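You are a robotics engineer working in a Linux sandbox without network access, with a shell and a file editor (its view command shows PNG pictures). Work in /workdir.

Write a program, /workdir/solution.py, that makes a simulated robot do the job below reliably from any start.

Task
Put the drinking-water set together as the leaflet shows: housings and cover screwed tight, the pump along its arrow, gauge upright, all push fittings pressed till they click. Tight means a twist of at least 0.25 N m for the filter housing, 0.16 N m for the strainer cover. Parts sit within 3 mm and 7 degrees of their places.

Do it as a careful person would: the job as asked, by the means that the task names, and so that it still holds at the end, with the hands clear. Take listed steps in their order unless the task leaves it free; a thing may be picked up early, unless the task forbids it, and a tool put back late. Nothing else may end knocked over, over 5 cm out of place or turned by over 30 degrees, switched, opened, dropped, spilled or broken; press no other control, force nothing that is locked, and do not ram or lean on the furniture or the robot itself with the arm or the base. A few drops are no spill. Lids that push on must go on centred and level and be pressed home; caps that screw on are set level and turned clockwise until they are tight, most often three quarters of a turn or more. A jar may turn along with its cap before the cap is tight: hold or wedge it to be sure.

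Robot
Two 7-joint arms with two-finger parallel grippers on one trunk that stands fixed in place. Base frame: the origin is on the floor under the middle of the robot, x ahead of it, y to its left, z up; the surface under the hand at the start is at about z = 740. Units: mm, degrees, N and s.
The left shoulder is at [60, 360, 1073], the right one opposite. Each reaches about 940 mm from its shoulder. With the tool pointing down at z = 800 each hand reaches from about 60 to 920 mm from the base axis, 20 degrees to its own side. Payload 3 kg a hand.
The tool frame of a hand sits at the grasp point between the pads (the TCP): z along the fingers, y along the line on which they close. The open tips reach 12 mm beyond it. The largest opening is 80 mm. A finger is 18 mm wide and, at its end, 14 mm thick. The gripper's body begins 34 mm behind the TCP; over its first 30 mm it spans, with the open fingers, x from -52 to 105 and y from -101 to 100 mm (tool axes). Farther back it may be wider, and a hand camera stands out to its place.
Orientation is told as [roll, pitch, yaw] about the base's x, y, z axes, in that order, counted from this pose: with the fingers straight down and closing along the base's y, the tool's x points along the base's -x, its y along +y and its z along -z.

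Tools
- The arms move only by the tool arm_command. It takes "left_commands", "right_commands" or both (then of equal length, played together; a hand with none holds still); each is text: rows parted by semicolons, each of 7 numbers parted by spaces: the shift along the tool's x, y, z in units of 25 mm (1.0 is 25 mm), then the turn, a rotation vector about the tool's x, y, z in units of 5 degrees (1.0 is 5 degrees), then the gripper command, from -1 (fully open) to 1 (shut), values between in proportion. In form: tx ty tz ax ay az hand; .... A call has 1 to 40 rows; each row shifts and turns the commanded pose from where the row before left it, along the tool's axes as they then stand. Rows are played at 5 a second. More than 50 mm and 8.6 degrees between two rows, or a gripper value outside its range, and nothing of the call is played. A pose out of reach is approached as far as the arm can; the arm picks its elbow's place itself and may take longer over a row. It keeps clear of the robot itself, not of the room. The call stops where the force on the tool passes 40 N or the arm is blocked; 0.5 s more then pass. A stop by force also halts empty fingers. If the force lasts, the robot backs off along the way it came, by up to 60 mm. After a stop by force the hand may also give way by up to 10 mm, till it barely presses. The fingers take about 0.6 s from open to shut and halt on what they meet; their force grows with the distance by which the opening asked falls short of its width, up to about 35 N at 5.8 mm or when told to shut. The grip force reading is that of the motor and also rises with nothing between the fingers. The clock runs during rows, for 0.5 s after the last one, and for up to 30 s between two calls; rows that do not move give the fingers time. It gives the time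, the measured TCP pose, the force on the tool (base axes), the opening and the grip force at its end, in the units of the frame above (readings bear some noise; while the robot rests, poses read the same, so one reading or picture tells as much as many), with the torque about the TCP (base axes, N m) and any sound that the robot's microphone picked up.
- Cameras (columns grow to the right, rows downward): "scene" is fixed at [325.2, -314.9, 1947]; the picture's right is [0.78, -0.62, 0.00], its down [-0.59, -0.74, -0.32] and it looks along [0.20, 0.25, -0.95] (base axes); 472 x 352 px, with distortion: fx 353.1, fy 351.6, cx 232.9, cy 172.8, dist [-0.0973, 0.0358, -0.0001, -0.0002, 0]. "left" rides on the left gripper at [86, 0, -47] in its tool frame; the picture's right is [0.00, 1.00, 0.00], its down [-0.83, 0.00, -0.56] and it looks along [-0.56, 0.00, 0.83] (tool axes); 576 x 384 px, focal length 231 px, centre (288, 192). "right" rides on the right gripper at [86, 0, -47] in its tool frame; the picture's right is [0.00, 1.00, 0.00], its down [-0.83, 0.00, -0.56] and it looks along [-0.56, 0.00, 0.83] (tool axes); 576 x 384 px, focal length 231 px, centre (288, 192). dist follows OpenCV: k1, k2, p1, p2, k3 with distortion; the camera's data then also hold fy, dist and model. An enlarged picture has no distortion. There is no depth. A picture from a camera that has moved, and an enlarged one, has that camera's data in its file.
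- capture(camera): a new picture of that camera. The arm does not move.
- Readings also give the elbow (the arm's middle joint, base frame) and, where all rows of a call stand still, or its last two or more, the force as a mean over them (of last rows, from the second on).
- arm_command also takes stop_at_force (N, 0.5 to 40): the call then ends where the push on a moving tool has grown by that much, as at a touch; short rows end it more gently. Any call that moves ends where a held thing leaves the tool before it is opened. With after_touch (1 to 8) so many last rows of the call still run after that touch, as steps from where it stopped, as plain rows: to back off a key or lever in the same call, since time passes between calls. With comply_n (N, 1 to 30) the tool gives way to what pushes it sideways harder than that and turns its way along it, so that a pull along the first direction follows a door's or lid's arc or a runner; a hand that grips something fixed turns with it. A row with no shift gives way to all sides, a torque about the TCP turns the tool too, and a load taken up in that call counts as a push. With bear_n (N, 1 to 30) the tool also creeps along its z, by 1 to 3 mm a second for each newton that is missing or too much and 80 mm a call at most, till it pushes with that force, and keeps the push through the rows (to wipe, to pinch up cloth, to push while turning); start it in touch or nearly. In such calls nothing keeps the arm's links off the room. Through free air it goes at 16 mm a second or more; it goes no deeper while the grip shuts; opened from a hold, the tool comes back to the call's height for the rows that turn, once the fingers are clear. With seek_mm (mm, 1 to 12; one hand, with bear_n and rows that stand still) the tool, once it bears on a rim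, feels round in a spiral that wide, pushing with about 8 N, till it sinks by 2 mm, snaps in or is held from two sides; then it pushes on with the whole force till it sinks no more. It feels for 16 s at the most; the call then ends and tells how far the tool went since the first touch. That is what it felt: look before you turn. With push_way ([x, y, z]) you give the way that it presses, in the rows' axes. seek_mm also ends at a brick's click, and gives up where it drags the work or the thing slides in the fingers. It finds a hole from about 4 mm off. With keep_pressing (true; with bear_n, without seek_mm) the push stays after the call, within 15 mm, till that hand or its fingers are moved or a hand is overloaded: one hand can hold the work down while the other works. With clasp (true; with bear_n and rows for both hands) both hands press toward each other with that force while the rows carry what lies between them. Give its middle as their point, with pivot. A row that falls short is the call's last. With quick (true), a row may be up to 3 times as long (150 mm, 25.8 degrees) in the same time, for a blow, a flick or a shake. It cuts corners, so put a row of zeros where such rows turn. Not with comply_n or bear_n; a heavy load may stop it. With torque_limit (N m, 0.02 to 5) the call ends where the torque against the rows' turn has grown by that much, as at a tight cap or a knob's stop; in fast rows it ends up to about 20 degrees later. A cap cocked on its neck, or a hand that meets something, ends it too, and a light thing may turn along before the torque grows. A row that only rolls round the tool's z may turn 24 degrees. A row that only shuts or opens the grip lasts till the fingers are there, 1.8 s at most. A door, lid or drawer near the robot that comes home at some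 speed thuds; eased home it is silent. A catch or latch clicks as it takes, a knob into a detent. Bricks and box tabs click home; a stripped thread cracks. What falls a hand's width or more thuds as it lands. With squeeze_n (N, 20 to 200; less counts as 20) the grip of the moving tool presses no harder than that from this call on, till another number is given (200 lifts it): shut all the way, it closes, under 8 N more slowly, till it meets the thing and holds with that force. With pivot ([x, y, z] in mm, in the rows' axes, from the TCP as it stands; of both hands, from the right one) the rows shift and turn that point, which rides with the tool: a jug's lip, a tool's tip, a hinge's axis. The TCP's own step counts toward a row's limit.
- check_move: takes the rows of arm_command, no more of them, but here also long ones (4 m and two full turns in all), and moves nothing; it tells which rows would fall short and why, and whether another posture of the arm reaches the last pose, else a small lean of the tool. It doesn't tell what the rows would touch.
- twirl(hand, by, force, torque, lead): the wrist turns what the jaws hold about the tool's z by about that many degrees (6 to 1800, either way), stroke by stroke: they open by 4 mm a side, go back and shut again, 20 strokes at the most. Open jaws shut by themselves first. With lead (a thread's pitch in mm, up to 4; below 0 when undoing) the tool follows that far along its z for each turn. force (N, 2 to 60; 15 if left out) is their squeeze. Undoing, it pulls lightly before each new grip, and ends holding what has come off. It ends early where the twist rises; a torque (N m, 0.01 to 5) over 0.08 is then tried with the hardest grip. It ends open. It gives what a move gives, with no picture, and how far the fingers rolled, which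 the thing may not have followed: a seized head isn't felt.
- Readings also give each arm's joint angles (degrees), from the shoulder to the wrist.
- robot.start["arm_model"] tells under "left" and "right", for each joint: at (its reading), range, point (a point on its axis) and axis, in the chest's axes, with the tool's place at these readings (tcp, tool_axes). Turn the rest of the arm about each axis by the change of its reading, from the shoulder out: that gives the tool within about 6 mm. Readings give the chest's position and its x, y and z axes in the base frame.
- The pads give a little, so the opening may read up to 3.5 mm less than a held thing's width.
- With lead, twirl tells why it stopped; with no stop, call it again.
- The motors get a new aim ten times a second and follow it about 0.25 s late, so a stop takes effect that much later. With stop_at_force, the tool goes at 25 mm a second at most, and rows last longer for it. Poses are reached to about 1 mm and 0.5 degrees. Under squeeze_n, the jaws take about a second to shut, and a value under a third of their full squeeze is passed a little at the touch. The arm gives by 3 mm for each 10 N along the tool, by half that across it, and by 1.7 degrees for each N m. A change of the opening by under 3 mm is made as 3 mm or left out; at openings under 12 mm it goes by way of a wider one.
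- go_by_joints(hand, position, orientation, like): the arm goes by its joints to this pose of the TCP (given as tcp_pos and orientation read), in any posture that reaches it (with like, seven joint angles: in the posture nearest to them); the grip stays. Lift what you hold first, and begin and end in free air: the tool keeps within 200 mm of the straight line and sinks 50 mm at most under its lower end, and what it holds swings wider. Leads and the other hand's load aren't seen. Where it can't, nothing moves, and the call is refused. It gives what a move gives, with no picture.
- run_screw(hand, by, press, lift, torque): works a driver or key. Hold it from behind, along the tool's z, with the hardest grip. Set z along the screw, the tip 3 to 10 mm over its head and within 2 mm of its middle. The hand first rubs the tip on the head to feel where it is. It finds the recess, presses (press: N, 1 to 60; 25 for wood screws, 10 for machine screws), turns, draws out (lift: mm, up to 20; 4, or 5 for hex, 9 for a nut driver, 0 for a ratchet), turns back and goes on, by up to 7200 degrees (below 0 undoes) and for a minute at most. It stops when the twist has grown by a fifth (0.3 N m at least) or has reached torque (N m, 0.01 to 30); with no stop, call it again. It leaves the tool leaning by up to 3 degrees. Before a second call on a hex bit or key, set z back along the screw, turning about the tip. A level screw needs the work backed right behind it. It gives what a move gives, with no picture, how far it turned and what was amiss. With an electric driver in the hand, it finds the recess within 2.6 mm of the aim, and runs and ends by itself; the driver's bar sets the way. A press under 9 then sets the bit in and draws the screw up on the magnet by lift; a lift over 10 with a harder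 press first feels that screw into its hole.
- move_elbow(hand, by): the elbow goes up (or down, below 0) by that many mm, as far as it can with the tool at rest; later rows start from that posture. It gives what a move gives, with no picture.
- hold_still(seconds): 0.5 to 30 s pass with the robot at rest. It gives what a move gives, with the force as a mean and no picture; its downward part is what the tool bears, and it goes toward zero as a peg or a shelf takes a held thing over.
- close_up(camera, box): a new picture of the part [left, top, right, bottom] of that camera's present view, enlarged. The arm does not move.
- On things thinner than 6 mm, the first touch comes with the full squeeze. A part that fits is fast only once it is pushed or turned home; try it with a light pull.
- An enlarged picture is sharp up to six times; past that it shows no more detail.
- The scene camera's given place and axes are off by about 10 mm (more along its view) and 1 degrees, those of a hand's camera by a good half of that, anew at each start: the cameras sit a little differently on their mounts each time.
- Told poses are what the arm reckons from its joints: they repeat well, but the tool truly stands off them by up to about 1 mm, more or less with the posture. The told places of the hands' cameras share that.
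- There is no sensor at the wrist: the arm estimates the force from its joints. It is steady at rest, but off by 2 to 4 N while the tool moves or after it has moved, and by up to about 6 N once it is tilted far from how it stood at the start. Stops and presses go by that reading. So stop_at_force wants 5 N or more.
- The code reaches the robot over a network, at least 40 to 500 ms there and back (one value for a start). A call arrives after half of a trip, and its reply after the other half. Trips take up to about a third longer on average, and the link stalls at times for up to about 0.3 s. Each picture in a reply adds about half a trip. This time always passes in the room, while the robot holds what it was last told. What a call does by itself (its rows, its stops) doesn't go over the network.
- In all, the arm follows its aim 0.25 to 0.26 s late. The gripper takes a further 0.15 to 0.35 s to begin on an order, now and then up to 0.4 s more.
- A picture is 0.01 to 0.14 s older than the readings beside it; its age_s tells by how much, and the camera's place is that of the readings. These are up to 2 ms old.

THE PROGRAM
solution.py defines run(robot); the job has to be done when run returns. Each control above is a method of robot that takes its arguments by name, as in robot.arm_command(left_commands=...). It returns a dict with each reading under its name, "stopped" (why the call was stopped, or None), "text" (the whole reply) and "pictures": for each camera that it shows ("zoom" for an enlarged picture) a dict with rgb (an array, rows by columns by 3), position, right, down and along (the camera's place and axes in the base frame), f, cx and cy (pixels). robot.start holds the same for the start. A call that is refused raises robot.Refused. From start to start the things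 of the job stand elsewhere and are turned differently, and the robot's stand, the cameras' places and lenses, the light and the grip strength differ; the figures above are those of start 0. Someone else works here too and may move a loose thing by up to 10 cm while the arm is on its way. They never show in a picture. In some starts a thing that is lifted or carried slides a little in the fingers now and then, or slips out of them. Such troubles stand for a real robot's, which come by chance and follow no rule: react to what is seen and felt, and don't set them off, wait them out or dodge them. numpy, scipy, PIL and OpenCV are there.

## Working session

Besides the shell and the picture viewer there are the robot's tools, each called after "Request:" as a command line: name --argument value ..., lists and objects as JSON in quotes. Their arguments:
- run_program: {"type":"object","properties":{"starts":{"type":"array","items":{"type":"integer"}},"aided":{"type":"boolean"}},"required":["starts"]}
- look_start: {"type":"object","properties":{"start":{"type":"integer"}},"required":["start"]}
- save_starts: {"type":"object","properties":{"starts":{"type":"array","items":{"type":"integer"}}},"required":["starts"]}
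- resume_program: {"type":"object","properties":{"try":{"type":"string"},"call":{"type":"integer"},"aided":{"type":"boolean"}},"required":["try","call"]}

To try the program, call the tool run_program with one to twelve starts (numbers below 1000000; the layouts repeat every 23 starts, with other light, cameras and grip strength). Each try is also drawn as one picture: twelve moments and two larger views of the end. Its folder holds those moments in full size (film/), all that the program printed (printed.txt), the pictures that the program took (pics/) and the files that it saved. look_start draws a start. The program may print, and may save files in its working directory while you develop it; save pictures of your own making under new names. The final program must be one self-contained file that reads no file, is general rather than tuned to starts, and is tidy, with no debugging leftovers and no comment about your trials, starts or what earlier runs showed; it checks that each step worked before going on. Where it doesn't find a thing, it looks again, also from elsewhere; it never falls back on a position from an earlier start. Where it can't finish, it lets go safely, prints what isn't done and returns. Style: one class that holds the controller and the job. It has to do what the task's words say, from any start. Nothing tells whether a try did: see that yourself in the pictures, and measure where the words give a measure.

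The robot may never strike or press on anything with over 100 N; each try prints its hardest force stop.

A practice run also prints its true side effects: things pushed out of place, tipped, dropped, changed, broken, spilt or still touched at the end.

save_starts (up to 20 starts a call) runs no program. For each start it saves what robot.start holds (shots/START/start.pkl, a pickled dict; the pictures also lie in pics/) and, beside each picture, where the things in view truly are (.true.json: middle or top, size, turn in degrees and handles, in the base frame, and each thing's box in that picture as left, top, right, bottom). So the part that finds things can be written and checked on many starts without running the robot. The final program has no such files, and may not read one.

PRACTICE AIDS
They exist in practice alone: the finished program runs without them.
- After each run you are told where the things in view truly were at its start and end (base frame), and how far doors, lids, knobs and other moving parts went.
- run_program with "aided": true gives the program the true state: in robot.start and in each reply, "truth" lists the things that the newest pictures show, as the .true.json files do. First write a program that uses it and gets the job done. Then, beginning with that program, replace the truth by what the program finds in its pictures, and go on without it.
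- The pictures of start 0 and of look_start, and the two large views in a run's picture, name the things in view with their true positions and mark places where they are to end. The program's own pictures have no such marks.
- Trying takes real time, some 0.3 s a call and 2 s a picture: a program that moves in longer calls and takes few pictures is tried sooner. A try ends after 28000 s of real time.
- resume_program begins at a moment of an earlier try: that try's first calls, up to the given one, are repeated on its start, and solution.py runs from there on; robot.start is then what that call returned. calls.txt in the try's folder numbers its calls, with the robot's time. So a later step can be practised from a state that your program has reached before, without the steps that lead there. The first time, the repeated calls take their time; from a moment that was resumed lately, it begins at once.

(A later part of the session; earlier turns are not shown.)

```bash
cd /workdir && cat src/3*.py src/4*.py
```

```text
# ---------------------------------------------------------------- fitting shapes to edges

TONES = np.array([[0.30, 0.59, 0.11], [0.9, -0.75, -0.15], [-0.3, -0.6, 0.9]], np.float32)


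def make_view(picture, mount):
    """A picture with its camera's pose, corrected by the mount's error."""
    axes = np.array([picture["right"], picture["down"], picture["along"]]).T
    told = pose(picture["position"], Rotation.from_matrix(axes).as_matrix())
    rgb = np.asarray(picture["rgb"], np.float32)
    return Record(told=told, camera=told @ mount, f=picture["f"], centre=np.array([picture["cx"], picture["cy"]]) - 0.5,
                  rgb=rgb, tones=cv2.GaussianBlur(rgb @ TONES.T, (0, 0), 0.7), blockers=[])


def pixels(view, points, camera=None):
    camera = view.camera if camera is None else camera
    local = (points - camera[:3, 3]) @ camera[:3, :3]
    return view.centre + view.f * local[..., :2] / np.maximum(local[..., 2:], 1)


def on_level(view, spots, height):
    """Where the rays through pixels meet a level."""
    spots = (np.asarray(spots, float) - view.centre) / view.f
    rays = np.concatenate([spots, np.ones_like(spots[..., :1])], -1) @ view.camera[:3, :3].T
    eye = view.camera[:3, 3]
    return eye + rays * (height - eye[2]) / np.minimum(rays[..., 2:], -1e-3)


def in_picture(view, spots, border=3):
    return np.all((spots > border) & (spots < np.array(view.rgb.shape[1::-1]) - 1 - border), -1)


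def blocked(view, points):
    """Which points lie behind one of the view's blockers (solids and their pose)."""
    result = np.zeros(len(points), bool)
    for solids, frame in view.blockers:
        back = inverse(frame)
        result |= hidden(solids, carry(back, points), carry(back, view.camera[:3, 3]))
    return result


def seen_edges(view, model, frame):
    """The visible edge points of a shape at a pose, with their pixels and normals in the picture."""
    eye = carry(inverse(frame), view.camera[:3, 3])
    points, tangents = outline(model, eye)
    spots = pixels(view, carry(frame, points))
    along = pixels(view, carry(frame, points + 0.1 * tangents)) - spots
    scale = view.f / norm(points - eye)
    keep = in_picture(view, spots) & (norm(along) > 0.03 * scale)
    if not model.clear:
        keep[keep] = ~hidden(model.solids, points[keep], eye)
    keep[keep] = ~blocked(view, carry(frame, points[keep]))
    return Record(points=points[keep], spots=spots[keep], normals=unit(along[keep])[:, ::-1] * (1, -1),
                  scale=view.f / norm(model.middle - eye), keep=keep)


def find_steps(view, edges, span, contrast):
    """For each edge point the offsets (mm) and weights of the clearest colour steps along its normal."""
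    stride = max(0.5, span * edges.scale / 40)
    offsets = np.arange(-span * edges.scale - 3 * stride - 2, span * edges.scale + 3 * stride + 2, stride)
    line = edges.spots[:, None] + offsets[:, None] * edges.normals[:, None]
    profile = 0
    for side in (-2, -1, 0, 1, 2):
        grid = (line + side * max(0.7, stride) * edges.normals[:, None, ::-1] * (1, -1)).astype(np.float32)
        profile = profile + cv2.remap(view.tones, grid, None, cv2.INTER_LINEAR, borderMode=cv2.BORDER_REPLICATE) / 5
    gap = max(1, int(round(1 / stride)))
    slope = norm(profile[:, 2 * gap:] - profile[:, :-2 * gap])
    before, here, after = slope[:, :-2], slope[:, 1:-1], slope[:, 2:]
    peaks = np.where((here > before) & (here >= after), here, 0)
    fine = 0.5 * (before - after) / np.minimum(before - 2 * here + after, -1e-6)
    places = (offsets[gap + 1:-gap - 1] + stride * np.clip(fine, -1, 1)) / edges.scale
    best = np.argsort(-peaks, 1)[:, :5]
    strength = np.take_along_axis(peaks, best, 1)
    return np.take_along_axis(places, best, 1), strength ** 2 / (strength ** 2 + contrast ** 2)


def agreement(places, weights, offsets, width):
    return weights * np.exp(-0.5 * ((places - offsets[..., None]) / width) ** 2)


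def fit_edges(views, model, arrange, spread, spans=(6, 3, 1.5), contrast=12.0, guesses=300, start=None):
    """Finds the parameters at which a shape's edges lie on colour steps in all views.

    arrange(parameters, view) gives the shape's pose and the camera's; the parameters are expected
    within their spread of zero. Returns them, their uncertainty and the share of edges that agree.
    """
    spread = np.asarray(spread, float)
    values, random = np.zeros(len(spread)) if start is None else start, np.random.default_rng(0)
    result = Record(values=values, doubt=np.diag(spread ** 2), score=0.0, count=0)
    for stage, span in enumerate(spans):
        rates, places, weights, floor = [], [], [], []
        for view in views:
            frame, camera = arrange(values, view)
            edges = seen_edges(Record(**{**vars(view), "camera": camera}), model, frame)
            if len(edges.points) < 4:
                continue
            columns = []
            for step in np.diag(spread):
                frame, camera = arrange(values + 1e-3 * step, view)
                moved = pixels(view, carry(frame, edges.points), camera) - edges.spots
                columns.append((moved * edges.normals).sum(1) / edges.scale * 1e3)
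            found = find_steps(view, edges, span, contrast)
            rates.append(np.array(columns).T)
            places.append(found[0])
            weights.append(found[1])
            floor.append(np.full(len(edges.points), 0.5 / edges.scale))
        if not rates:
            return result
        rates, places, weights, floor = (np.concatenate(x) for x in (rates, places, weights, floor))
        so_far, change = values / spread, np.zeros(len(spread))
        if stage == 0 and guesses:
            trials = random.normal(size=(guesses, len(spread))) * random.uniform(0, 1.3, (guesses, 1))
            some = slice(None, None, max(1, len(rates) // 400))
            marks = agreement(places[some], weights[some], trials @ rates[some].T, span / 5).max(2).mean(1)
            change = trials[np.argmax(marks - 0.004 * (trials ** 2).sum(1))]
        for width in np.geomspace(span / 4, span / 8, 8):
            width = np.hypot(width, floor)
            likely = agreement(places, weights, rates @ change, width[:, None])
            share = likely / (likely.sum(1, keepdims=True) + 0.25)
            trust = 0.15 / width ** 2
            matrix = rates.T @ (rates * (trust * share.sum(1))[:, None]) + np.eye(len(spread))
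            change = np.linalg.solve(matrix, rates.T @ (trust * (share * places).sum(1)) - so_far)
        values = values + change * spread
        score = agreement(places, weights, rates @ change, np.hypot(0.3, floor)[:, None]).max(1).mean()
        result = Record(values=values, doubt=np.linalg.inv(matrix) * np.outer(spread, spread), score=score, count=len(rates))
    return result


def fit_pose(views, model, frame, spread, axes=None, pivot=None, **options):
    """Fits a shape's pose near a guess; spread is for shifts and turns along the axes, about the pivot."""
    spread = np.maximum(np.asarray(spread, float), 1e-3)
    about = pose(carry(frame, model.middle) if pivot is None else pivot, np.eye(3) if axes is None else axes)
    local = inverse(about) @ frame
    result = fit_edges(views, model, lambda values, view: (about @ nudge(values) @ local, view.camera), spread, **options)
    result.frame = about @ nudge(result.values) @ local
    return result


# ---------------------------------------------------------------- finding things

def plan_view(view, height, low, high, step):
    """The picture as laid on a level, rows along x and columns along y; where it is valid; the points."""
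    xs, ys = (np.arange(a, b, step) for a, b in zip(low, high))
    points = np.stack([*np.meshgrid(xs, ys, indexing="ij"), np.full((len(xs), len(ys)), height)], -1)
    spots = pixels(view, points).astype(np.float32)
    valid = in_picture(view, spots) & (cv2.remap(covered(view), spots, None, cv2.INTER_NEAREST) == 0)
    return cv2.remap(view.rgb, spots, None, cv2.INTER_LINEAR), valid, points


def fill(image, spots, value):
    spots = np.clip(spots, -4000, 4000)
    cv2.fillConvexPoly(image, cv2.convexHull(np.round(spots * 8).astype(np.int32)), value, shift=3)


def covered(view):
    """The pixels that the view's blockers cover."""
    mask = np.zeros(view.rgb.shape[:2], np.uint8)
    for solids, frame in view.blockers:
        for solid in solids:
            fill(mask, pixels(view, carry(frame, solid.corners)), 1)
    return mask


def find_plate(view):
    """A first guess of the plate's pose, from its pale outline and the dark frame of its tray."""
    step = 3.0
    plan, valid, points = plan_view(view, PLATE_TOP, (380, -480), (960, 420), step)
    pale = np.where(valid, np.log(plan.min(2) + 20), np.nan)
    grid = np.stack([*np.meshgrid(*[np.arange(-75, 76) * step] * 2, indexing="ij"), np.zeros((151, 151))], -1)
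    rises = {(axis, sign): cv2.dilate(np.clip(np.nan_to_num(np.roll(pale, sign, axis) - np.roll(pale, -sign, axis)), 0, 0.15), np.ones((4, 4)))
             for axis in (0, 1) for sign in (-1, 1)}
    best, frame = 0.0, None
    for yaw in range(-16, 17, 2):
        score = 0
        for centre, half in (((0, 0), PLATE.solids[0].half[:2]), ((FRONT, 0), (23, 44))):
            local = (grid @ turn(yaw * Z))[..., :2] - centre
            for (axis, sign), rise in rises.items():
                line = (np.abs(sign * local[..., axis] - half[axis]) < step / 2) & (np.abs(local[..., 1 - axis]) < half[1 - axis])
                score = score + cv2.filter2D(rise, -1, np.float32(line) / line.sum(), borderType=cv2.BORDER_CONSTANT)
        if score.max() > best:
            best, frame = score.max(), pose(points.reshape(-1, 3)[score.argmax()], turn(yaw * Z))
    return frame


MOUNT_SPREAD = np.array([7, 7, 7, 0.6, 0.6, 0.6])


def calibrate(views, plate):
    """The plate's pose and the error of a camera's mount, from views of the plate from several sides."""
    fits = [fit_pose([view], PLATE, plate, (10, 10, 6, 0.7, 0.7, 1.2), spans=(20, 10, 5, 3), guesses=1500) for view in views]
    good = [(view, fit) for view, fit in zip(views, fits) if fit.score > 0.42]
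    if len(good) < 3:
        return None

    def arrange(values, view):
        return plate @ nudge(values[:6]), view.told @ nudge(values[6:])

    def misses(values):
        gaps = [carry(inverse(arrange(values, view)[1]) @ arrange(values, view)[0], PLATE.hull[:8])
                - carry(inverse(view.camera) @ fit.frame, PLATE.hull[:8]) for view, fit in good]
        return np.r_[np.ravel(gaps) / 2, values / spread]

    spread = np.r_[20, 20, 0.5, 0.1, 0.1, 3, MOUNT_SPREAD]
    rough = least_squares(misses, np.zeros(12)).x
    fit = fit_edges([view for view, _ in good], PLATE, arrange, spread, spans=(4, 3, 2), start=rough, guesses=0)
    return Record(plate=plate @ nudge(fit.values[:6]), mount=nudge(fit.values[6:]), score=fit.score, values=fit.values, doubt=fit.doubt)


def resting(model, axes, middle, level):
    """The pose of a shape with these axes that rests on a level, its middle over a point."""
    place = np.append(middle[:2] - (axes @ model.middle)[:2], level - (model.hull @ axes[2]).min())
    return pose(place, axes)


def ramp(values, low, high):
    return np.clip((values - low) / (high - low), 0, 1)


COLOURS = ["grey", "red", "orange", "wood", "blue", "green", "white", "black", "clear", "paper"]


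def paint(view, bench):
    """Gives a view, for each pixel, how much it is of each colour (-1 to 1), judged against the bare table."""
    logs = np.log(cv2.GaussianBlur(view.rgb, (0, 0), 0.8) + 8)
    tones = np.stack([logs.mean(2), logs[..., 0] - logs[..., 1], logs[..., 2] - logs[..., 1]], -1)
    small = cv2.resize(tones, None, fx=0.125, fy=0.125, interpolation=cv2.INTER_NEAREST)
    grid = np.stack(np.meshgrid(*(np.arange(n) * 8 for n in small.shape[1::-1])), -1)
    ground = on_level(view, grid, TABLE)[..., :2]
    over = np.all((ground > bench[0]) & (ground < bench[1]), -1)
    view.free = (cv2.resize(np.uint8(over), tones.shape[1::-1], interpolation=cv2.INTER_NEAREST) > 0) & (covered(view) == 0)
    bare, u, v = view.free[::8, ::8], *np.moveaxis(grid / grid[-1, -1] * 2 - 1, -1, 0)
    terms = np.stack([u ** i * v ** j for i in range(5) for j in range(5 - i)], -1)
    table = usual = np.median(small[bare] if bare.sum() > 20 else small.reshape(-1, 3), 0)
    for leeway in (3, 2, 1.5, 1, 1, 1, 1):
        weight = (bare * np.exp(-(((small - table) / (0.2, 0.03, 0.04) / leeway) ** 2).sum(-1)))[..., None]
        weighted = (terms * weight).reshape(-1, terms.shape[-1]).T
        smooth = usual + terms @ np.linalg.solve(weighted @ terms.reshape(weighted.T.shape) + 0.1 * np.eye(len(weighted)),
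                                                 weighted @ (small - usual).reshape(-1, 3))
        table = smooth + cv2.GaussianBlur((small - smooth) * weight, (0, 0), 6) / (cv2.GaussianBlur(weight, (0, 0), 6)[..., None] + 0.02)
    light, a, b = np.moveaxis(tones - cv2.resize(table, tones.shape[1::-1]), -1, 0)
    vivid = np.hypot(a, b)
    red = ramp(a + 1.5 * b, 0.15, 0.4) * ramp(a, 0.3, 0.55)
    teal = cv2.GaussianBlur(np.clip(-a - 0.25 * np.maximum(b, 0), -0.02, 0.08), (0, 0), 1.5)
    streaks = cv2.GaussianBlur(np.abs(light - cv2.GaussianBlur(light, (0, 0), 2)), (0, 0), 2)
    teal += np.clip(streaks - 1.3 * np.percentile(streaks, 30), 0, 0.012) * ramp(teal, -0.002, 0.006)
    shares = [0.5 + 0 * a, red, ramp(a, 0.2, 0.42) * ramp(-b, 0.15, 0.35) * (1 - red), ramp(a, 0.09, 0.17) * ramp(-b, 0.15, 0.25) * (1 - red),
              ramp(b - a, 0.3, 0.55) * ramp(-a, 0.05, 0.2) * ramp(b, 0.1, 0.25), ramp(-a, 0.12, 0.25) * ramp(-b, 0.12, 0.25),
              ramp(light, 0.05, 0.28) * ramp(vivid, 0.2, 0.12), ramp(-light, 0.25, 0.5) * ramp(vivid, 0.55, 0.35),
              ramp(teal, 0.008, 0.03) * ramp(np.abs(light), 0.6, 0.4) * ramp(vivid, 0.35, 0.25),
              ramp(a - b, 0.04, 0.1) * ramp(vivid, 0.35, 0.25)]
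    view.colours = np.float32(np.stack(shares) * 2 - 1)


def render(view, model, frame, size, corner=(0, 0), scale=1.0):
    """The number of the colour that a shape shows in each pixel of a part of the picture; 255 beside it."""
    image = np.full(size[::-1], 255, np.uint8)
    eye = carry(inverse(frame), view.camera[:3, 3])
    for i in np.argsort([-norm(solid.centre - eye) for solid in model.solids]):
        marks = [mark for mark in model.marks if mark.bearer == i and (eye[2] - mark.corners[0, 2]) * mark.facing > 0]
        for face in [model.solids[i]] + marks:
            fill(image, (pixels(view, carry(frame, face.corners)) - corner) * scale, COLOURS.index(face.colour))
    return image


def evidence(views, model, frame):
    """How far the colours speak for a shape at a pose: in mm2 of its seen area, and as a share of that area."""
    gains, areas = 0.0, 0.0
    for view in views:
        spots = pixels(view, carry(frame, model.hull))
        scale = view.f / max((carry(frame, model.middle) - view.camera[:3, 3]) @ view.camera[:3, 2], 30)
        border = int(min(2 + 4 * scale, 25))
        low = np.maximum(spots.min(0).astype(int) - border, 0)
        high = np.minimum(spots.max(0).astype(int) + border + 1, view.rgb.shape[1::-1])
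        window = slice(low[1], high[1]), slice(low[0], high[0])
        if np.any(high - low < 4) or not view.free[window].any():
            continue
        labels, free = render(view, model, frame, high - low, low), view.free[window]
        inside = np.uint8(labels < 255)
        counts = np.bincount((labels * inside).ravel(), minlength=len(COLOURS))
        counts[0] = 0
        if not counts.any():
            continue
        colours = view.colours[(slice(None), *window)]
        weights = (np.minimum(np.sqrt(counts.max() / np.maximum(counts, 1)), 3) * (counts > 0))[labels * inside] * free
        around = (cv2.dilate(inside, np.ones((2 * border - 1,) * 2)) > cv2.dilate(inside, np.ones((3, 3)))) & free
        gain = (np.take_along_axis(colours, (labels * inside)[None], 0)[0] * weights).sum()
        gains += (gain - 0.7 * np.maximum(colours[counts > 0].max(0)[around], 0).sum()) / max(scale, 1.0) ** 2
        areas += weights.sum() / max(scale, 1.0) ** 2
    return Record(gain=gains, share=gains / (areas + 0.1 * model.reach ** 2))


def top_points(model, axes):
    """Points on the upper side of a resting shape, counted from its middle's foot, and their colours."""
    frame = resting(model, axes, np.zeros(2), 0)
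    above = Record(camera=pose(1e4 * Z, DOWN), f=1e4, centre=np.array([150.0, 150.0]))
    labels = render(above, model, frame, (300, 300))
    inner = (cv2.erode(labels, np.ones((3, 3))) == cv2.dilate(labels, np.ones((3, 3)))) & (labels > 0) & (labels < 255)
    spots = np.random.default_rng(0).permutation(np.argwhere(inner))[:40]
    columns = on_level(above, spots[:, ::-1], 0)[:, None] + np.arange(120, 0, -1)[:, None] * Z
    first = np.argmax(distance_to(model.solids, carry(inverse(frame), columns)) < 0.5, 1)
    return columns[np.arange(len(spots)), first], labels[tuple(spots.T)]


def search(views, sort, rests, level, area, count=5):
    """Poses at which the views' colours speak for a thing of that sort, the likeliest first."""
    step, model = 3.0, sort.shape
    grid = np.stack(np.meshgrid(*(np.arange(a, b, step) for a, b in zip(*area)), indexing="ij"), -1)
    rim_width = int(model.reach / step) + 2
    layers = {}

    def layer(colour, height):
        if (colour, height) not in layers:
            total, seen = 0, 0
            for view in views:
                spots = np.float32(pixels(view, np.dstack([grid, np.full(grid.shape[:2], level + height)])))
                free = cv2.remap(np.float32(view.free), spots, None, cv2.INTER_NEAREST)
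                total, seen = total + free * cv2.remap(view.colours[colour], spots, None, cv2.INTER_LINEAR), seen + free
            layers[colour, height] = np.pad(total / np.maximum(seen, 1), rim_width)
        return layers[colour, height]

    guesses = []
    for rest in rests:
        points, labels = top_points(model, rest)
        heights = np.round(points[:, 2] / 5) * 5
        repeats = sort.spins if abs(rest[2, 2]) > 0.99 else 1
        yaws = np.arange(0, 360 / repeats, np.clip(500 / model.reach, 3, 15))
        scores = []
        for yaw in yaws:
            shifts = np.round(points @ turn(-yaw * Z) / step).astype(int) + rim_width
            scores.append(sum(layer(label, height)[i:i + grid.shape[0], j:j + grid.shape[1]]
                              for (i, j, _), label, height in zip(shifts, labels, heights)) / len(points))
        best, which = np.max(scores, 0), np.argmax(scores, 0)
        for _ in range(3 * count):
            cell = np.unravel_index(best.argmax(), best.shape)
            if best[cell] < 0.05:
                break
            for back in (0, 180)[:1 + (repeats == 1)]:
                guesses.append(resting(model, turn((yaws[which[cell]] + back) * Z) @ rest, grid[cell], level))
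            best[norm(grid - grid[cell]) < 0.6 * model.reach] = -1
    marks = np.array([evidence(views, model, frame).share for frame in guesses])
    found = [climb(views, model, guesses[i]) for i in np.argsort(-marks)[:count + 1]]
    return sorted((hit for hit in found if hit.share > 0.1), key=lambda hit: -hit.share)


def climb(views, model, frame):
    """Shifts and turns a resting pose for as long as its colours fit better."""
    best = evidence(views, model, frame)
    for size in (5.0, 2.0):
        for stride in np.diag([size, size, 0, 0, 0, 60 * size / model.reach])[[0, 1, 5] * 2]:
            for way in (stride, -stride):
                for _ in range(8):
                    about = pose(carry(frame, model.middle))
                    moved = about @ nudge(way) @ inverse(about) @ frame
                    mark = evidence(views, model, moved)
                    if mark.gain <= best.gain + 1:
                        break
                    frame, best = moved, mark
    return Record(frame=frame, **vars(best))


def fit_part(views, sort, frame, spread, spans=(5, 2.5, 1.5), **options):
    return fit_pose(views, sort.shape, frame, spread, spans=spans, contrast=5 if sort.shape.clear else 12, **options)


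def twins(sort, frame):
    """A pose and those that are easily taken for it."""
    middle = pose(sort.shape.middle)
    swap = X if sort.shape.clear else Z if sort is PUMP else None
    return [frame] + ([] if swap is None else [frame @ middle @ pose(axes=turn(180 * swap)) @ inverse(middle)])


def face_label(view, frame):
    """A gauge's pose, turned to where the blue label shows on its dial."""
    ring = np.array([circle(radius, (0, 0, 39), count=120) for radius in (11.5, 12.7, 14)])
    red, _, blue = cv2.remap(view.rgb, np.float32(pixels(view, carry(frame, ring))), None, cv2.INTER_LINEAR).mean(0).T
    blueness = np.maximum(blue - red - np.median(blue - red) - 10, 0) ** 2
    return frame @ pose(axes=turn(heading(-blueness @ ring[1]) * Z)) if blueness.sum() > 1000 else frame


def match(views, sort, rests, level, area):
    """The pose that colours and edges speak for most, and whether it is beyond doubt; None if nothing fits."""
    hits = search(views, sort, rests, level, area)[:4]
    for hit in hits:
        fit = max((fit_part(views, sort, frame, (3, 3, 0.3, 0.2, 0.2, 5), (6, 3), guesses=100)
                   for frame in twins(sort, hit.frame)[:1 + sort.shape.clear]), key=lambda fit: fit.score)
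        hit.frame, hit.score = fit.frame, fit.score
        hit.sure = hit.score > 0.2 and hit.share > 0.45 if sort.shape.clear else hit.score > 0.31
    return max(hits, key=lambda hit: hit.share + 1.5 * hit.score, default=None)


def find_leaflet(views, plate):
    """The leaflet's pose; it leans somewhere behind the plate."""
    guesses = [plate @ pose((x, y, TABLE - PLATE_TOP), LEAFLET.rests[0]) for x in range(120, 360, 40) for y in range(-240, 241, 60)]
    best = max(guesses, key=lambda frame: evidence(views, LEAFLET.shape, frame).gain)
    return fit_part(views, LEAFLET, climb(views, LEAFLET.shape, best).frame, (6, 6, 0.1, 0.1, 0.1, 2), (12, 6, 3))


def set_aside(views, solids, frame):
    """Keeps the pixels of a known thing out of later searches."""
    for view in views:
        mask = np.zeros(view.free.shape, np.uint8)
        for solid in solids:
            fill(mask, pixels(view, carry(frame, solid.corners)), 1)
        view.free &= cv2.dilate(mask, np.ones((3, 3))) == 0
```

```bash
cd /workdir && cat src/5*.py src/6*.py
```

```text
# ---------------------------------------------------------------- the arms

SIDES = {"left": -1, "right": 1}
SHOULDERS = {"left": np.array([60.0, 360.0, 1073.0]), "right": np.array([60.0, -360.0, 1073.0])}
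UPPER_ARM, FOREARM = np.array([82.5, 0, 316]), np.array([-82.5, 0, 384])
WRIST_OFFSET, HAND_LENGTH = 88.0, 207.0
LIMITS = np.array([[-164, -99, -164, 40, -164, -33, -209], [164, 99, 164, 174, 164, 179, 119]], float)
EASY_JOINTS, EASY_RANGE = np.array([0, 15, 0, 105, 0, 65, -45]), np.array([110, 90, 60, 100, 100, 90, 190])


def about(axis, angles):
    """Rotation matrices about y (axis 1) or z (axis 2)."""
    radians = np.radians(angles)
    result = np.zeros(np.shape(angles) + (3, 3))
    a, b = (axis + 1) % 3, (axis + 2) % 3
    result[..., axis, axis] = 1
    result[..., a, a] = result[..., b, b] = np.cos(radians)
    result[..., b, a], result[..., a, b] = np.sin(radians), -np.sin(radians)
    return result


def arm_at(hand, joints):
    """The elbow, the wrist and the tool's pose at given joint readings."""
    q = np.moveaxis(joints * np.where(np.arange(7) % 2, 1, SIDES[hand]), -1, 0)
    upper = about(2, q[0]) @ about(1, q[1]) @ about(2, q[2])
    lower = upper @ about(1, q[3])
    last = lower @ about(2, q[4]) @ about(1, q[5])
    elbow = SHOULDERS[hand] + upper @ UPPER_ARM
    wrist = elbow + lower @ FOREARM
    return Record(elbow=elbow, wrist=wrist, tool=pose(wrist + last @ (-WRIST_OFFSET, 0, HAND_LENGTH), last @ about(2, q[6])))


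def posture(hand, tools, like=None):
    """For each tool pose the easiest joint readings, or those nearest to others, and their strain (inf: out of reach)."""
    tools = np.reshape(tools, (-1, 1, 4, 4))
    seventh = np.arange(LIMITS[0, 6] + 8, LIMITS[1, 6] - 5, 5.0)
    last = tools[..., :3, :3] @ about(2, -SIDES[hand] * seventh)
    back = SHOULDERS[hand] - tools[..., :3, 3] + last @ (-WRIST_OFFSET, 0, HAND_LENGTH)
    x, y, z = np.moveaxis((back[..., None] * last).sum(-2), -1, 0)
    cosine = (norm(back) ** 2 - norm(UPPER_ARM) ** 2 - norm(FOREARM) ** 2) / (2 * norm(UPPER_ARM) * norm(FOREARM))
    fourth = np.degrees(np.arccos(np.clip(cosine, -1, 1))) + angle_between(UPPER_ARM, FOREARM)
    u, _, w = np.moveaxis(-FOREARM - about(1, -fourth) @ UPPER_ARM, -1, 0)
    swing = np.degrees(np.arcsin(np.clip(-y / u, -1, 1)))
    options = []
    for fifth in (swing, wrap(180 - swing)):
        sixth = wrap(np.degrees(np.arctan2(u * np.cos(np.radians(fifth)), w) - np.arctan2(x, z)) - 70) + 70
        upper = last @ about(1, -sixth) @ about(2, -fifth) @ about(1, -fourth)
        first, third = heading(upper[..., 2]), heading(upper[..., 2, :] * (-1, 1, 1))
        flip = np.abs(first) + np.abs(third) > 180
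        second = np.degrees(np.arccos(np.clip(upper[..., 2, 2], -1, 1))) * (1 - 2 * flip)
        joints = np.stack([SIDES[hand] * wrap(first + 180 * flip), second, SIDES[hand] * wrap(third + 180 * flip), fourth,
                           SIDES[hand] * fifth, sixth, seventh + 0 * x], -1)
        room = np.minimum(joints - LIMITS[0], LIMITS[1] - joints)
        elbow_rise = upper[..., 2, :] @ UPPER_ARM + 0.45 * back[..., 2]
        strain = (((joints - EASY_JOINTS) / EASY_RANGE) ** 2 + 3 * ramp(room, 25, 0) ** 2).sum(-1) + 3 * ramp(elbow_rise, 150, 0) ** 2
        possible = (np.abs(y) < np.abs(u)) & (room.min(-1) > 2) & (elbow_rise > 0)
        options.append((joints, np.where(possible, strain, np.inf)))
    joints, strain = (np.concatenate(part, 1) for part in zip(*options))
    choice = strain if like is None else 0.2 * strain + (((joints - np.reshape(like, (-1, 1, 7))) / 40) ** 2).sum(-1)
    best = np.arange(len(tools)), choice.argmin(1)
    return Record(joints=joints[best], strain=strain[best])


def rows_through(poses, stride, swing=8.0):
    """The shifts and turns of command rows that lead straight from each pose to the next."""
    rows = []
    for start, end in zip(poses, poses[1:]):
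        shift, twist = end[:3, 3] - start[:3, 3], turn_of(start[:3, :3].T @ end[:3, :3])
        count = int(max(1, np.ceil(norm(shift) / stride), np.ceil(norm(twist) / swing)))
        for i in range(count):
            axes = start[:3, :3] @ turn(twist * i / count)
            rows.append([*(axes.T @ shift / count / 25), *(twist / count / 5)])
    return rows


def rows_text(rows):
    return "; ".join(" ".join(f"{value:.4f}" for value in row) for row in rows)


def straight_pieces(places):
    """The ends of the fewest like pieces of a way, none of which bulges or sags much."""
    for count in (1, 2, 3, 4, 6):
        ends = np.linspace(0, len(places) - 1, count + 1).astype(int)
        pieces = [places[a:b + 1] for a, b in zip(ends, ends[1:])]
        if all(norm(piece - np.linspace(piece[0], piece[-1], len(piece))).max() < 160 and piece[:, 2].min() > piece[[0, -1], 2].min() - 35
               for piece in pieces):
            break
    return ends[1:]


CAMERA_TILT, FOCAL, PICTURE = 34.2, 231.0, np.array([576, 384])
CAMERA = pose((86, 0, -47), turn(-CAMERA_TILT * Y) @ turn(90 * Z))


def looking(point, bearing, slant, distance, above=10.0):
    """The tool pose whose camera sees a point from a bearing and a slant, so many degrees above its middle."""
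    axes = turn(bearing * Z) @ turn((CAMERA_TILT - above - slant) * Y) @ DOWN
    eye = np.asarray(point, float) + turn(bearing * Z) @ turn(-slant * Y) @ (distance * Z)
    return pose(eye - axes @ CAMERA[:3, 3], axes)


# ---------------------------------------------------------------- room for the hand

MAP_CORNER, MAP_CELL, MAP_SIZE = np.array([100.0, -900.0]), 2.0, (600, 900)
MARGINS, MARGIN_COSTS = (2, 4, 8, 16), (np.inf, 2.0, 1.0, 0.3)
LEG_COST, LIFT = 5.0, 110.0


def height_maps(things, floor=TABLE, filled=None):
    """The heights of the things' tops, for each margin once, raised and widened by it.

    Posts and sockets that go into or round the thing filled are left out.
    """
    heights = np.zeros(MAP_SIZE, np.float32)
    for thing in things:
        back = inverse(thing.frame)
        for solid in thing.sort.solids:
            corners = carry(thing.frame, solid.corners)
            top = np.append(corners.mean(0)[:2], corners[:, 2].max())
            if filled and distance_to(filled.sort.solids, carry(inverse(filled.frame), top)) < 0:
                continue
            low, high = np.clip((np.array([corners.min(0), corners.max(0)])[:, :2] - MAP_CORNER) // MAP_CELL + [[0], [2]], 0, MAP_SIZE).astype(int)
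            window = heights[low[0]:high[0], low[1]:high[1]]
            cells = MAP_CORNER + MAP_CELL * (low + np.moveaxis(np.indices(window.shape), 0, -1))
            enter, leave = crossing(solid, carry(back, np.insert(cells, 2, top[2], axis=2)), -back[:3, 2])
            window[:] = np.maximum(window, (top[2] - enter) * (enter < leave))
    discs = [cv2.getStructuringElement(cv2.MORPH_ELLIPSE, (int(2 * margin / MAP_CELL) + 1,) * 2) for margin in MARGINS]
    return [np.maximum(cv2.dilate(heights, disc) + margin / 2, floor) for disc, margin in zip(discs, MARGINS)]


def headroom(maps, points):
    """For each map and each set of points, how far the set stays over the map."""
    cells = np.clip(np.rint((points[..., :2] - MAP_CORNER) / MAP_CELL), 0, np.array(MAP_SIZE) - 1).astype(np.int32)
    index = cells[..., 0] * MAP_SIZE[1] + cells[..., 1]
    return np.array([(points[..., 2] - heights.ravel()[index]).min(-1) for heights in maps])


def band(profile, low, high, spacing):
    """Points on the skin of a profile in x and z that is drawn out along y."""
    corners = np.array(profile, float)
    rim = np.vstack([np.linspace(a, b, int(np.ceil(norm(b - a) / spacing)), endpoint=False) for a, b in zip(corners, np.roll(corners, 1, 0))])
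    return np.vstack([np.insert(rim, 1, y, axis=1) for y in np.linspace(low, high, int(np.ceil((high - low) / spacing)) + 1)])


FINGER = np.vstack([band([(x, z) for x, _, z in solid.corners[[0, 1, 5, 4]]], *solid.corners[[0, 2], 1], 7) for solid in finger_solids(0)[3:]])
PALM = np.vstack([band([(-20, -36), (20, -36), (20, -55), (-20, -55)], -102, 102, 11),
                  band([(-21, -75), (21, -75), (22, -145), (-22, -145)], -102, 102, 24),
                  band([(-52, -45), (-20, -45), (-20, -85), (-52, -85)], -17, 17, 12),
                  band([(100, -52), (112, -71), (93, -85), (20, -102), (20, -90), (76, -66)], -17, 17, 12),
                  *(circle(45, (0, 0, z), count=12) for z in (-112, -160, -210, -260))])
BOWL = np.vstack([circle(np.cos(dip), (0, 0, -np.sin(dip)), count=count) for dip, count in ((0, 12), (0.7, 10), (1.3, 4))])


def hand_points(tools, *openings):
    """Points on the hand at tool poses, with the fingers at each of the openings."""
    fingers = [carry(tools, FINGER * (1, side, 1)) + side * np.reshape(opening, (-1, 1, 1)) / 2 * tools[:, None, :3, 1]
               for opening in openings for side in (-1, 1)]
    return np.concatenate([carry(tools, PALM)] + fingers, 1)


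def wrist_points(arm):
    """Points on the lower side of the wrist and the forearm."""
    forearm = arm.elbow - arm.wrist
    return np.concatenate([(arm.wrist + share * forearm)[:, None] + radius * BOWL for share, radius in ((0, 85), (0.3, 75), (0.6, 75))], 1)


def backed_off(tools, distance=35.0):
    """Tool poses drawn back as steeply as the fingers can slide off what is between them."""
    return shifted(tools, distance * unit(Z - tools[..., 2:3, 1] * tools[..., :3, 1]))


def tool_costs(maps, tools, widths, openings):
    """For each hand and tool pose how awkward it is to come down there; inf where it can't be done."""
    widths, openings = (np.broadcast_to(values, len(tools)) for values in (widths, openings))
    tilts = angle_between(tools[:, :3, 2], -Z)
    distances = np.array([norm(tools[:, :3, 3] - HAND_LENGTH * tools[:, :3, 2] - shoulder) for shoulder in SHOULDERS.values()])
    costs = np.where(distances < 805, (tilts / 75) ** 2 + 6 * ramp(tilts, 50, 80), np.inf)
    for part in batches(np.isfinite(costs).any(0)):
        touching = headroom(maps, hand_points(tools[part], widths[part], openings[part])) < 1
        costs[:, part] += np.where(touching.T, MARGIN_COSTS, 0).max(1)
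    for part in batches(np.isfinite(costs).any(0) & (np.abs(tools[:, 2, 1]) > 0.1)):
        costs[:, part] += np.where(headroom(maps[:1], hand_points(backed_off(tools[part]), openings[part]))[0] < 1, np.inf, 0)
    for cost, hand in zip(costs, SIDES):
        for lift in (0, LIFT):
            for part in batches(np.isfinite(cost)):
                stance = posture(hand, shifted(tools[part], lift * Z))
                clear = headroom(maps[-1:], wrist_points(arm_at(hand, stance.joints)))[0] > 0
                cost[part] += np.where(clear, 0.25 * stance.strain, np.inf)
    return costs


def batches(chosen, size=1000):
    numbers = np.flatnonzero(chosen)
    return [numbers[first:first + size] for first in range(0, len(numbers), size)]


def plan_route(maps, hand, joints, tool, opening, load):
    """Joint readings along the lowest way by the joints to over a tool pose; None if no way is clear.

    The way begins over the tool's present place. load: the points of a held thing in the tool's frame.
    """
    start = arm_at(hand, joints).tool
    levels = np.arange(min(start[2, 3], tool[2, 3]), 1150, 20.0)
    ends = [posture(hand, shifted(end, np.maximum(levels - end[2, 3], 0)[:, None] * Z), like)
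            for end, like in ((start, joints), (tool, posture(hand, tool).joints))]
    for level, first, last, strain in zip(levels, ends[0].joints, ends[1].joints, ends[0].strain + ends[1].strain):
        path = np.linspace(joints if level <= start[2, 3] else first, last, 37)
        arm = arm_at(hand, path)
        points = np.concatenate([hand_points(arm.tool, opening), wrist_points(arm), carry(arm.tool, load)], 1)
        if np.isfinite(strain) and headroom(maps[-1:], points).min() > 12:
            return path
    return None


# ---------------------------------------------------------------- planning

def hold_costs(maps, sort, holds, frames, letting_go=False):
    """For a thing at each of the poses and each mode (a hand and a hold): the cost and the tool's pose."""
    spins = pose(axes=about(2, np.arange(sort.spins) * 360 / sort.spins))
    tools = frames[:, None, None] @ spins @ np.array([hold.frame for hold in holds])[:, None]
    slopes = np.abs(tools[..., 2, 1])
    usable = (slopes < (0.55 if len(frames) == 1 else 0.2)) & (tools[..., 2, 2] < -0.2)
    widths, openings, extras = np.array([(hold.release - 9, hold.release, hold.cost) if letting_go else (hold.width, hold.opening, hold.cost)
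                                         for hold in holds]).T[:, np.nonzero(usable)[1]]
    costs = np.full((len(SIDES),) + usable.shape, np.inf)
    costs[:, usable] = tool_costs(maps, tools[usable], widths, openings) + extras / 2 + 6 * slopes[usable]
    tools = np.take_along_axis(tools[None], costs.argmin(-1)[..., None, None, None], 3)[:, :, :, 0]
    return Record(costs=np.hstack(costs.min(-1)), tools=np.concatenate(tools, 1))


def pick_cost(others, thing):
    return hold_costs(height_maps(others), thing.sort, thing.sort.holds, thing.frame[None]).costs.min()


def lay_poses(maps, sort, count=12):
    """Poses in which a thing may be put down on the roomiest spots of the table."""
    room = cv2.distanceTransform(np.uint8(maps[0] <= TABLE), cv2.DIST_L2, 5)[::5, ::5] * MAP_CELL
    grid = MAP_CORNER + 5 * MAP_CELL * np.moveaxis(np.indices(room.shape), 0, -1)
    near = (grid[..., 0] > 380) & (np.min([norm(grid - shoulder[:2]) for shoulder in SHOULDERS.values()], 0) < 700) & (np.abs(grid[..., 1]) < 480)
    appeal = np.where(near & (room > min(sort.shape.reach, 45) + 22), np.minimum(room, 100) - 0.2 * norm(grid - (520, 0)), -np.inf)
    frames = []
    while count and np.isfinite(appeal.max()):
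        cell = np.unravel_index(appeal.argmax(), appeal.shape)
        for rest in sort.rests[:sort.lays]:
            repeats = len(sort.holds) // 20 + sort.spins if abs(rest[2, 2]) > 0.99 else 1
            frames += [resting(sort.shape, turn(yaw * Z) @ rest, grid[cell], TABLE) for yaw in np.arange(0, 360 / repeats, 30)]
        appeal[norm(grid - grid[cell]) < 80] = -np.inf
        count -= 1
    return np.array(frames).reshape(-1, 4, 4)


def plan_leg(others, sort, holds, starting, goal, lay=False):
    """The next carry on the cheapest way to the goal; None if there is no way.

    starting: what it costs to begin in each mode. With lay, this carry has to end on the table.
    """
    final = hold_costs(height_maps(others, filled=Record(sort=sort, frame=goal)), sort, holds, goal[None], letting_go=True)
    onward, direct = np.full(len(starting), np.inf), final.costs[0] + (np.inf if lay else 0)
    if (starting + direct).min() > starting.min() + LEG_COST:
        maps = height_maps(others)
        spots = lay_poses(maps, sort)
        laid = hold_costs(maps, sort, holds, spots)
        for _ in range(3 * bool(len(spots))):
            remaining = (laid.costs + np.minimum(final.costs[0], onward)).min(1) + LEG_COST * (3 if sort is GAUGE else 1)
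            onward = (laid.costs + remaining[:, None]).min(0)
    total = starting + np.minimum(direct, onward)
    mode = total.argmin()
    if not np.isfinite(total[mode]):
        return None
    hold, last = holds[mode % len(holds)], direct[mode] <= onward[mode]
    tool = final.tools[0, mode] if last else laid.tools[(laid.costs[:, mode] + remaining).argmin(), mode]
    return Record(cost=total[mode], mode=mode, hand=list(SIDES)[mode // len(holds)], hold=hold, last=last, target=tool @ inverse(hold.frame))


def pushers(middle, way, top):
    """Tool poses and openings for pushing a thing one way, each at many places along that way."""
    bearings = [heading(middle - shoulder) for shoulder in SHOULDERS.values()]
    leans = [np.eye(3)] + [turn(tilt * turn(bearing * Z) @ -Y) for bearing in bearings for tilt in (12, 22, 28, 40)]
    axes = np.array([lean @ turn((heading(way) + yaw) * Z) @ DOWN for lean in leans for yaw in range(0, 360, 90)])
    for opening in (0.0, 80.0):
        lowest = hand_points(pose(axes=axes), opening)[..., 2].min(1)
        for height in (2.5, (top - TABLE) / 2):
            places = middle * (1, 1, 0) + (TABLE + height - lowest)[:, None, None] * Z + np.arange(-96, 50, 3.0)[:, None] * way
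            yield from ((tools, opening) for tools in pose(places, axes[:, None]))


def plan_push(others, thing):
    """A straight push with the fingers that leaves a thing where it can be taken; None if there is none."""
    sort, middle, hull = thing.sort, carry(thing.frame, thing.sort.shape.middle), carry(thing.frame, thing.sort.shape.hull)
    maps, own, best = height_maps(others), height_maps([thing], floor=0)[:1], None
    body = carry(thing.frame, np.vstack([outline(sort.shape, 1e4 * axis)[0] for axis in (X, Y)]))
    body = body - 4 * unit((body - middle) * (1, 1, 0)) + 3 * Z
    distances = np.arange(10, 220, 10.0)
    for axis in thing.frame[:3, :3].T[np.abs(thing.frame[2, :3]) < 0.5]:
        rolls = sort.spins == ROUND and abs(axis @ thing.frame[:3, 2]) + abs(thing.frame[2, 2]) < 0.5
        for way in unit(np.outer((1, -1), axis * (1, 1, 0))):
            free = np.minimum.accumulate(headroom(maps[:1], body + distances[:, None, None] * way)[0]) > 0
            gains = np.array([pick_cost(others, Record(sort=sort, frame=shifted(thing.frame, distance * way))) + distance / 30 + 3 * rolls
                              if clear and distance % 20 == 0 else np.inf for distance, clear in zip(distances, free)])
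            if not np.isfinite(gains.min()):
                continue
            for tools, opening in pushers(middle, way, hull[:, 2].max()):
                gaps = headroom(own, hand_points(tools, opening))[0]
                starts = np.flatnonzero((np.minimum(gaps[:-7], gaps[1:-6]) > 0) & (gaps[2:-5] <= 0) & (gaps[7:] < -8))
                for start in tools[starts]:
                    path = shifted(start, np.append(0, distances + 7)[:, None] * way)
                    if headroom(maps[:1], hand_points(path[:1], opening)).min() < 1:
                        continue
                    totals = np.maximum.accumulate(tool_costs(maps, path, opening, opening), 1)[:, 1:] + gains + opening / 40
                    side, index = np.unravel_index(totals.argmin(), totals.shape)
                    if totals.min() < (best.cost if best else np.inf):
                        best = Record(cost=totals.min(), hand=list(SIDES)[side], opening=opening, tool=start, end=path[index + 1],
                                      target=shifted(thing.frame, distances[index] * way))
    return best
```

```bash
cd /workdir && sed -n 1,270p src/70_job.py
```

```text
# ---------------------------------------------------------------- the controller and the job

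SEARCH_ORDER = [BOARD, RING, RING, RING, RACK, PUMP, *CARTRIDGES[1:], LINK, LINK, *TAILS, GAUGE, CARTRIDGES[0], MESH,
                HOUSING, HOUSING, HOUSING, COVER]
PARKS = {hand: pose((380, -520 * side, 1080), DOWN) for hand, side in SIDES.items()}


class Assembler:
    """Works with one hand at a time while the other one is parked."""

    def __init__(self, robot):
        self.robot, self.now = robot, robot.start
        self.hand, self.held, self.clicks = None, None, 0
        self.openings = dict.fromkeys(SIDES, 80.0)
        self.mounts, self.plates = dict.fromkeys(SIDES, np.eye(4)), {}
        self.things, self.floor, self.bench = [], TABLE + 115, None

    # ------------------------------------------------------------ moving

    def call(self, control, **arguments):
        self.now = getattr(self.robot, control)(**arguments)
        self.clicks += "snap" in str(self.now.get("heard"))
        return self.now["stopped"]

    def read(self, name):
        return np.array(self.now[f"{self.hand}_{name}"])

    def tool(self):
        return pose(self.read("tcp_pos"), Rotation.from_euler("xyz", self.read("orientation"), degrees=True).as_matrix() @ DOWN)

    def play(self, rows, **options):
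        """Plays rows of shifts and turns with the grip as it is; tells why they were stopped, if they were."""
        rows = [[*row, 1 - self.openings[self.hand] / 40] for row in rows]
        for first in range(0, len(rows), 40):
            if self.call("arm_command", **{self.hand + "_commands": rows_text(rows[first:first + 40])}, **options):
                break
        return self.now["stopped"]

    def line(self, tool, stride=30.0, **options):
        return self.play(rows_through([self.tool(), tool], stride), **options)

    def settle(self, tool):
        for _ in range(3):
            if is_near(tool, self.tool(), 0.5, 0.35) or self.line(tool):
                break

    def jaws(self, opening, **options):
        if opening != self.openings[self.hand]:
            self.openings[self.hand] = opening
            self.play(np.zeros((2, 6)), **options)

    def use(self, hand):
        if self.hand not in (None, hand):
            self.go(PARKS[self.hand])
        self.hand = hand

    def others(self, thing=None):
        return [other for other in self.things if other is not thing and not other.lost]

    def go(self, tool, detour=True):
        """Takes the tool up, over everything and down to a pose."""
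        load = carry(inverse(self.held.grip), self.held.thing.sort.shape.hull) if self.held else np.zeros((0, 3))
        maps = height_maps(self.others(self.held and self.held.thing), self.floor)
        path = plan_route(maps, self.hand, self.read("joint angles"), tool, self.openings[self.hand], load)
        if path is None or not self.follow(path):
            if not detour:
                raise RuntimeError("there is no way for the arm")
            self.go(pose((480, -250 * SIDES[self.hand], 1080), DOWN), False)
            return self.go(tool, False)
        if not is_near(tool, self.tool(), 2, 1) and self.line(tool):
            raise RuntimeError("the hand met something")

    def follow(self, path):
        """Goes up to the start of a way and along it, in pieces that are nearly straight; tells whether it got there."""
        tools = arm_at(self.hand, path).tool
        rise = tools[0, 2, 3] - self.tool()[2, 3]
        if rise > 4 and self.line(shifted(self.tool(), rise * Z)):
            raise RuntimeError("the hand met something")
        for end in straight_pieces(tools[:, :3, 3]):
            angles = Rotation.from_matrix(tools[end, :3, :3] @ DOWN).as_euler("xyz", degrees=True)
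            try:
                if self.call("go_by_joints", hand=self.hand, position=tools[end, :3, 3].tolist(), orientation=angles.tolist(), like=path[end].tolist()):
                    raise RuntimeError("the arm met something")
            except self.robot.Refused:
                return False
        return True

    def go_to_best(self, tools, opening, others, extras=0.0, above=0.0):
        """Goes, with the hand that it suits best, over the easiest of the tool poses; gives its number."""
        costs = tool_costs(height_maps(others, self.floor), tools, opening, opening) + extras + self.change_costs()[:, None]
        if not np.isfinite(costs.min()):
            raise RuntimeError("there is no room for the hand")
        side, number = np.unravel_index(costs.argmin(), costs.shape)
        self.use(list(SIDES)[side])
        self.jaws(opening)
        self.go(shifted(tools[number], above * Z))
        return number

    def change_costs(self):
        return np.array([0.0 if hand == self.hand else 0.8 for hand in SIDES])

    # ------------------------------------------------------------ looking

    def view_of(self, picture):
        view = make_view(picture, self.mounts[self.hand])
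        view.blockers = [(finger_solids(self.read("grip_width"), 1.5), self.tool())]
        return view

    def look(self):
        return self.view_of(self.robot.capture(camera=self.hand)["pictures"][self.hand])

    def zoom(self, point, reach, thing=None):
        """An enlarged view round a point, in which all other things count as hiding what lies behind them."""
        camera = self.tool() @ CAMERA @ self.mounts[self.hand]
        half = np.clip(FOCAL * reach / norm(point - camera[:3, 3]), 32, PICTURE[1] / 2) * PICTURE / PICTURE[1]
        centre = np.clip(pixels(Record(camera=camera, f=FOCAL, centre=PICTURE / 2), point), half, PICTURE - half)
        box = [int(value) for value in np.r_[centre - half, centre + half]]
        view = self.view_of(self.robot.close_up(camera=self.hand, box=box)["pictures"]["zoom"])
        view.blockers += [(other.sort.solids, other.frame) for other in self.others(thing) if norm(other.frame[:3, 3] - point) < 300]
        return view

    def measure(self, thing, spread=(4, 4, 0.7, 0.3, 0.3, 5)):
        """Takes a close look at a resting thing and corrects its pose; tells whether it was there."""
        sort = thing.sort
        view = self.zoom(carry(thing.frame, sort.shape.middle), 1.25 * sort.shape.reach + 10, thing)
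        fit = max((fit_part([view], sort, frame, spread) for frame in twins(sort, thing.frame)), key=lambda fit: fit.score)
        if sort is GAUGE:
            fit = fit_part([view], sort, face_label(view, fit.frame), spread)
        if fit.score > sort.plain:
            thing.frame = fit.frame
        return fit.score > sort.plain

    def sight_seat(self, view, step, held=None):
        """Corrects where this hand takes the plate to be, from a view of a step's place."""
        blockers = [blocker for blocker in view.blockers if blocker[0] is not BASE.solids] + ([(held.sort.solids, held.frame)] if held else [])
        plate = self.plates[self.hand]
        fit = fit_pose([Record(**{**vars(view), "blockers": blockers})], PLATE, plate, (1.2, 1.2, 0.6, 0.05, 0.05, 0.1),
                       pivot=carry(plate, (*step.at, 20)), spans=(4, 2, 1.5), contrast=7.0, guesses=100)
        return fit.frame if fit.score > 0.3 else plate

    def overview(self, hand, middle):
        """Views of one side of the table, and of the plate from round about."""
        side, views = SIDES[hand], []
        self.use(hand)
        self.jaws(80.0)
        for point, bearing, slant, distance in (((500, middle[1] - 20 * side, TABLE), 10, 8, 390), ((500, middle[1] - 380 * side, TABLE), 0, 5, 420),
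                                                ((800, middle[1] - 380 * side, TABLE), 0, 32, 470), ((820, middle[1] - 80 * side, TABLE), 12, 30, 440),
                                                (middle, -20, 48, 260), (middle, 70, 40, 270), (middle, 130, 20, 290)):
            tool = looking(point, bearing * side, slant, distance)
            if np.isfinite(tool_costs(height_maps(self.others(), self.floor), tool[None], 80, 80)[list(SIDES).index(hand), 0]):
                self.go(tool)
                views.append(self.look())
        return views

    def look_round(self, point, count=2):
        """Views of a point from different sides."""
        ways = np.array([(bearing, slant, distance) for bearing in range(0, 360, 30) for slant in (10, 25, 40) for distance in (260, 360)], float)
        tools, extras, views = np.array([looking(point, *way) for way in ways]), ways[:, 1] / 30 + ways[:, 2] / 100, []
        for _ in range(count):
            number = self.go_to_best(tools, 80.0, self.others(), extras)
            extras = extras + 3 * ramp(np.abs(wrap(ways[:, 0] - ways[number, 0])), 90, 0)
            views.append(self.look())
        return views

    def prepare(self, views, thing=None):
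        """Sorts the pixels of views by colour, leaving out the known things."""
        for view in views:
            view.blockers[1:] = [(other.sort.solids, other.frame) for other in self.others(thing) if other.sort.name in (BASE.name, LEAFLET.name, BOARD.name)]
            paint(view, self.bench)
        for other in self.others(thing):
            if other.sort is not RACK or thing is None or thing.sort is not RING:
                set_aside(views, other.sort.solids, other.frame)
        return views

    def survey(self):
        """Finds the plate, gauges both cameras on it and finds everything else."""
        for hand in SIDES:
            self.use(hand)
        for point in ((560, -60, TABLE), (640, -200, TABLE), (640, 100, TABLE)):
            self.go(looking(point, 10, 10, 400))
            view = self.look()
            found = fit_pose([view], PLATE, find_plate(view), (10, 10, 6, 0.7, 0.7, 1.2), spans=(20, 10, 5, 3), guesses=1500)
            if found.score > 0.42:
                break
        else:
            raise RuntimeError("the base plate wasn't found")
        plate, views = pose(np.append(found.frame[:2, 3], PLATE_TOP), turn(heading(found.frame[:3, 0]) * Z)), []
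        for hand in ("right", "left"):
            own = self.overview(hand, plate[:3, 3])
            gauged = calibrate(own, plate)
            if gauged is None:
                raise RuntimeError("the base plate can't be measured")
            self.mounts[hand], self.plates[hand] = gauged.mount, gauged.plate
            for view in own:
                view.camera = view.told @ gauged.mount
            views += own[:4]
        self.bench = plate[:2, 3] + np.array([(-410, -690), (420, 690)])
        self.note(BASE, self.plates["right"])
        self.note(LEAFLET, find_leaflet(self.prepare(views), plate).frame)
        self.prepare(views)
        for sort in SEARCH_ORDER:
            hit = match(views, sort, sort.rests[:1 + sort.shape.clear], sort.level, self.bench)
            if hit and not hit.sure:
                views += self.prepare(self.look_round(hit.frame[:3, 3]))
            if not (hit and hit.sure):
                hit = match(views, sort, sort.rests, sort.level, self.bench)
            self.note(sort, hit.frame if hit and hit.sure else None)
            if hit and hit.sure:
                set_aside(views, sort.solids, hit.frame)
        self.floor = TABLE

    def note(self, sort, frame):
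        self.things.append(Record(sort=sort, frame=frame, lost=frame is None, loose=bool(sort.holds), doubts=np.zeros(2 * len(sort.holds))))

    def seek(self, thing):
        """Looks for a thing that isn't where it was expected: first near by, then all over the table."""
        print(f"looking for the {thing.sort.name}")
        thing.lost, self.floor, views = True, TABLE + 115, []
        try:
            for attempt in range(thing.frame is None, 3):
                if attempt:
                    hand = sorted(SIDES, key=lambda hand: thing.frame is None or norm(thing.frame[:3, 3] - SHOULDERS[hand]))[attempt - 1]
                    views += self.prepare(self.overview(hand, self.plates[hand][:3, 3]), thing)
                else:
                    views += self.prepare(self.look_round(np.append(thing.frame[:2, 3], TABLE)), thing)
                hits = [match(views, thing.sort, thing.sort.rests, level, self.bench) for level in {thing.sort.level, TABLE}]
                hit = max((hit for hit in hits if hit and hit.sure), key=lambda hit: hit.score, default=None)
                if hit:
                    thing.frame, thing.lost = hit.frame, False
                    return
        finally:
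            self.floor = TABLE

    # ------------------------------------------------------------ deciding

    def goal_of(self, step, height=None, plate=None):
        return (self.plates["right"] if plate is None else plate) @ pose((*step.at, step.release if height is None else height))

    def built_before(self, step):
        """The parts that will stand on the plate by the time of a step."""
        return [Record(sort=earlier.sort, frame=self.goal_of(earlier, earlier.seat)) for earlier in STEPS[:step.number]]

    def leg_for(self, thing, step, others, lay=False):
        sort = thing.sort
        start = hold_costs(height_maps(others), sort, sort.holds, thing.frame[None])
        starting = start.costs[0] + thing.doubts + np.repeat(self.change_costs(), len(sort.holds))
        leg = plan_leg(others + self.built_before(step) * lay, sort, sort.holds, starting, self.goal_of(step), lay)
        return leg and Record(**vars(leg), thing=thing, step=step, tool=start.tools[0, leg.mode], act=self.bring)

    def move_for(self, thing, step, others, lay=False):
        """A carry for a thing, or else a push after which it can be taken."""
        leg = self.leg_for(thing, step, others, lay)
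        if leg or np.isfinite(pick_cost(others, thing)):
            return leg
        push = plan_push(others, thing)
        return push and Record(**vars(push), thing=thing, last=False, act=self.shove)

    def next_move(self, things, step, lay=False):
        """The best next move for any of the like things, or one that takes a neighbour out of their way."""
        legs = [self.leg_for(thing, step, self.others(thing), lay) for thing in things]
        if any(legs):
            return min(filter(None, legs), key=lambda leg: leg.cost)
        for thing in things:
            others, places = self.others(thing), np.array([thing.frame[:3, 3], self.goal_of(step)[:3, 3]])
            near = sorted((other for other in others if other.loose), key=lambda other: norm(other.frame[:3, 3] - places).min())[:4]
            for plan in (self.leg_for, self.move_for):
                for gone in [[]] + [[other] for other in near] + [near]:
                    move = plan(thing, step, [other for other in others if not any(other is one for one in gone)], lay)
                    if move and not gone:
                        return move
```

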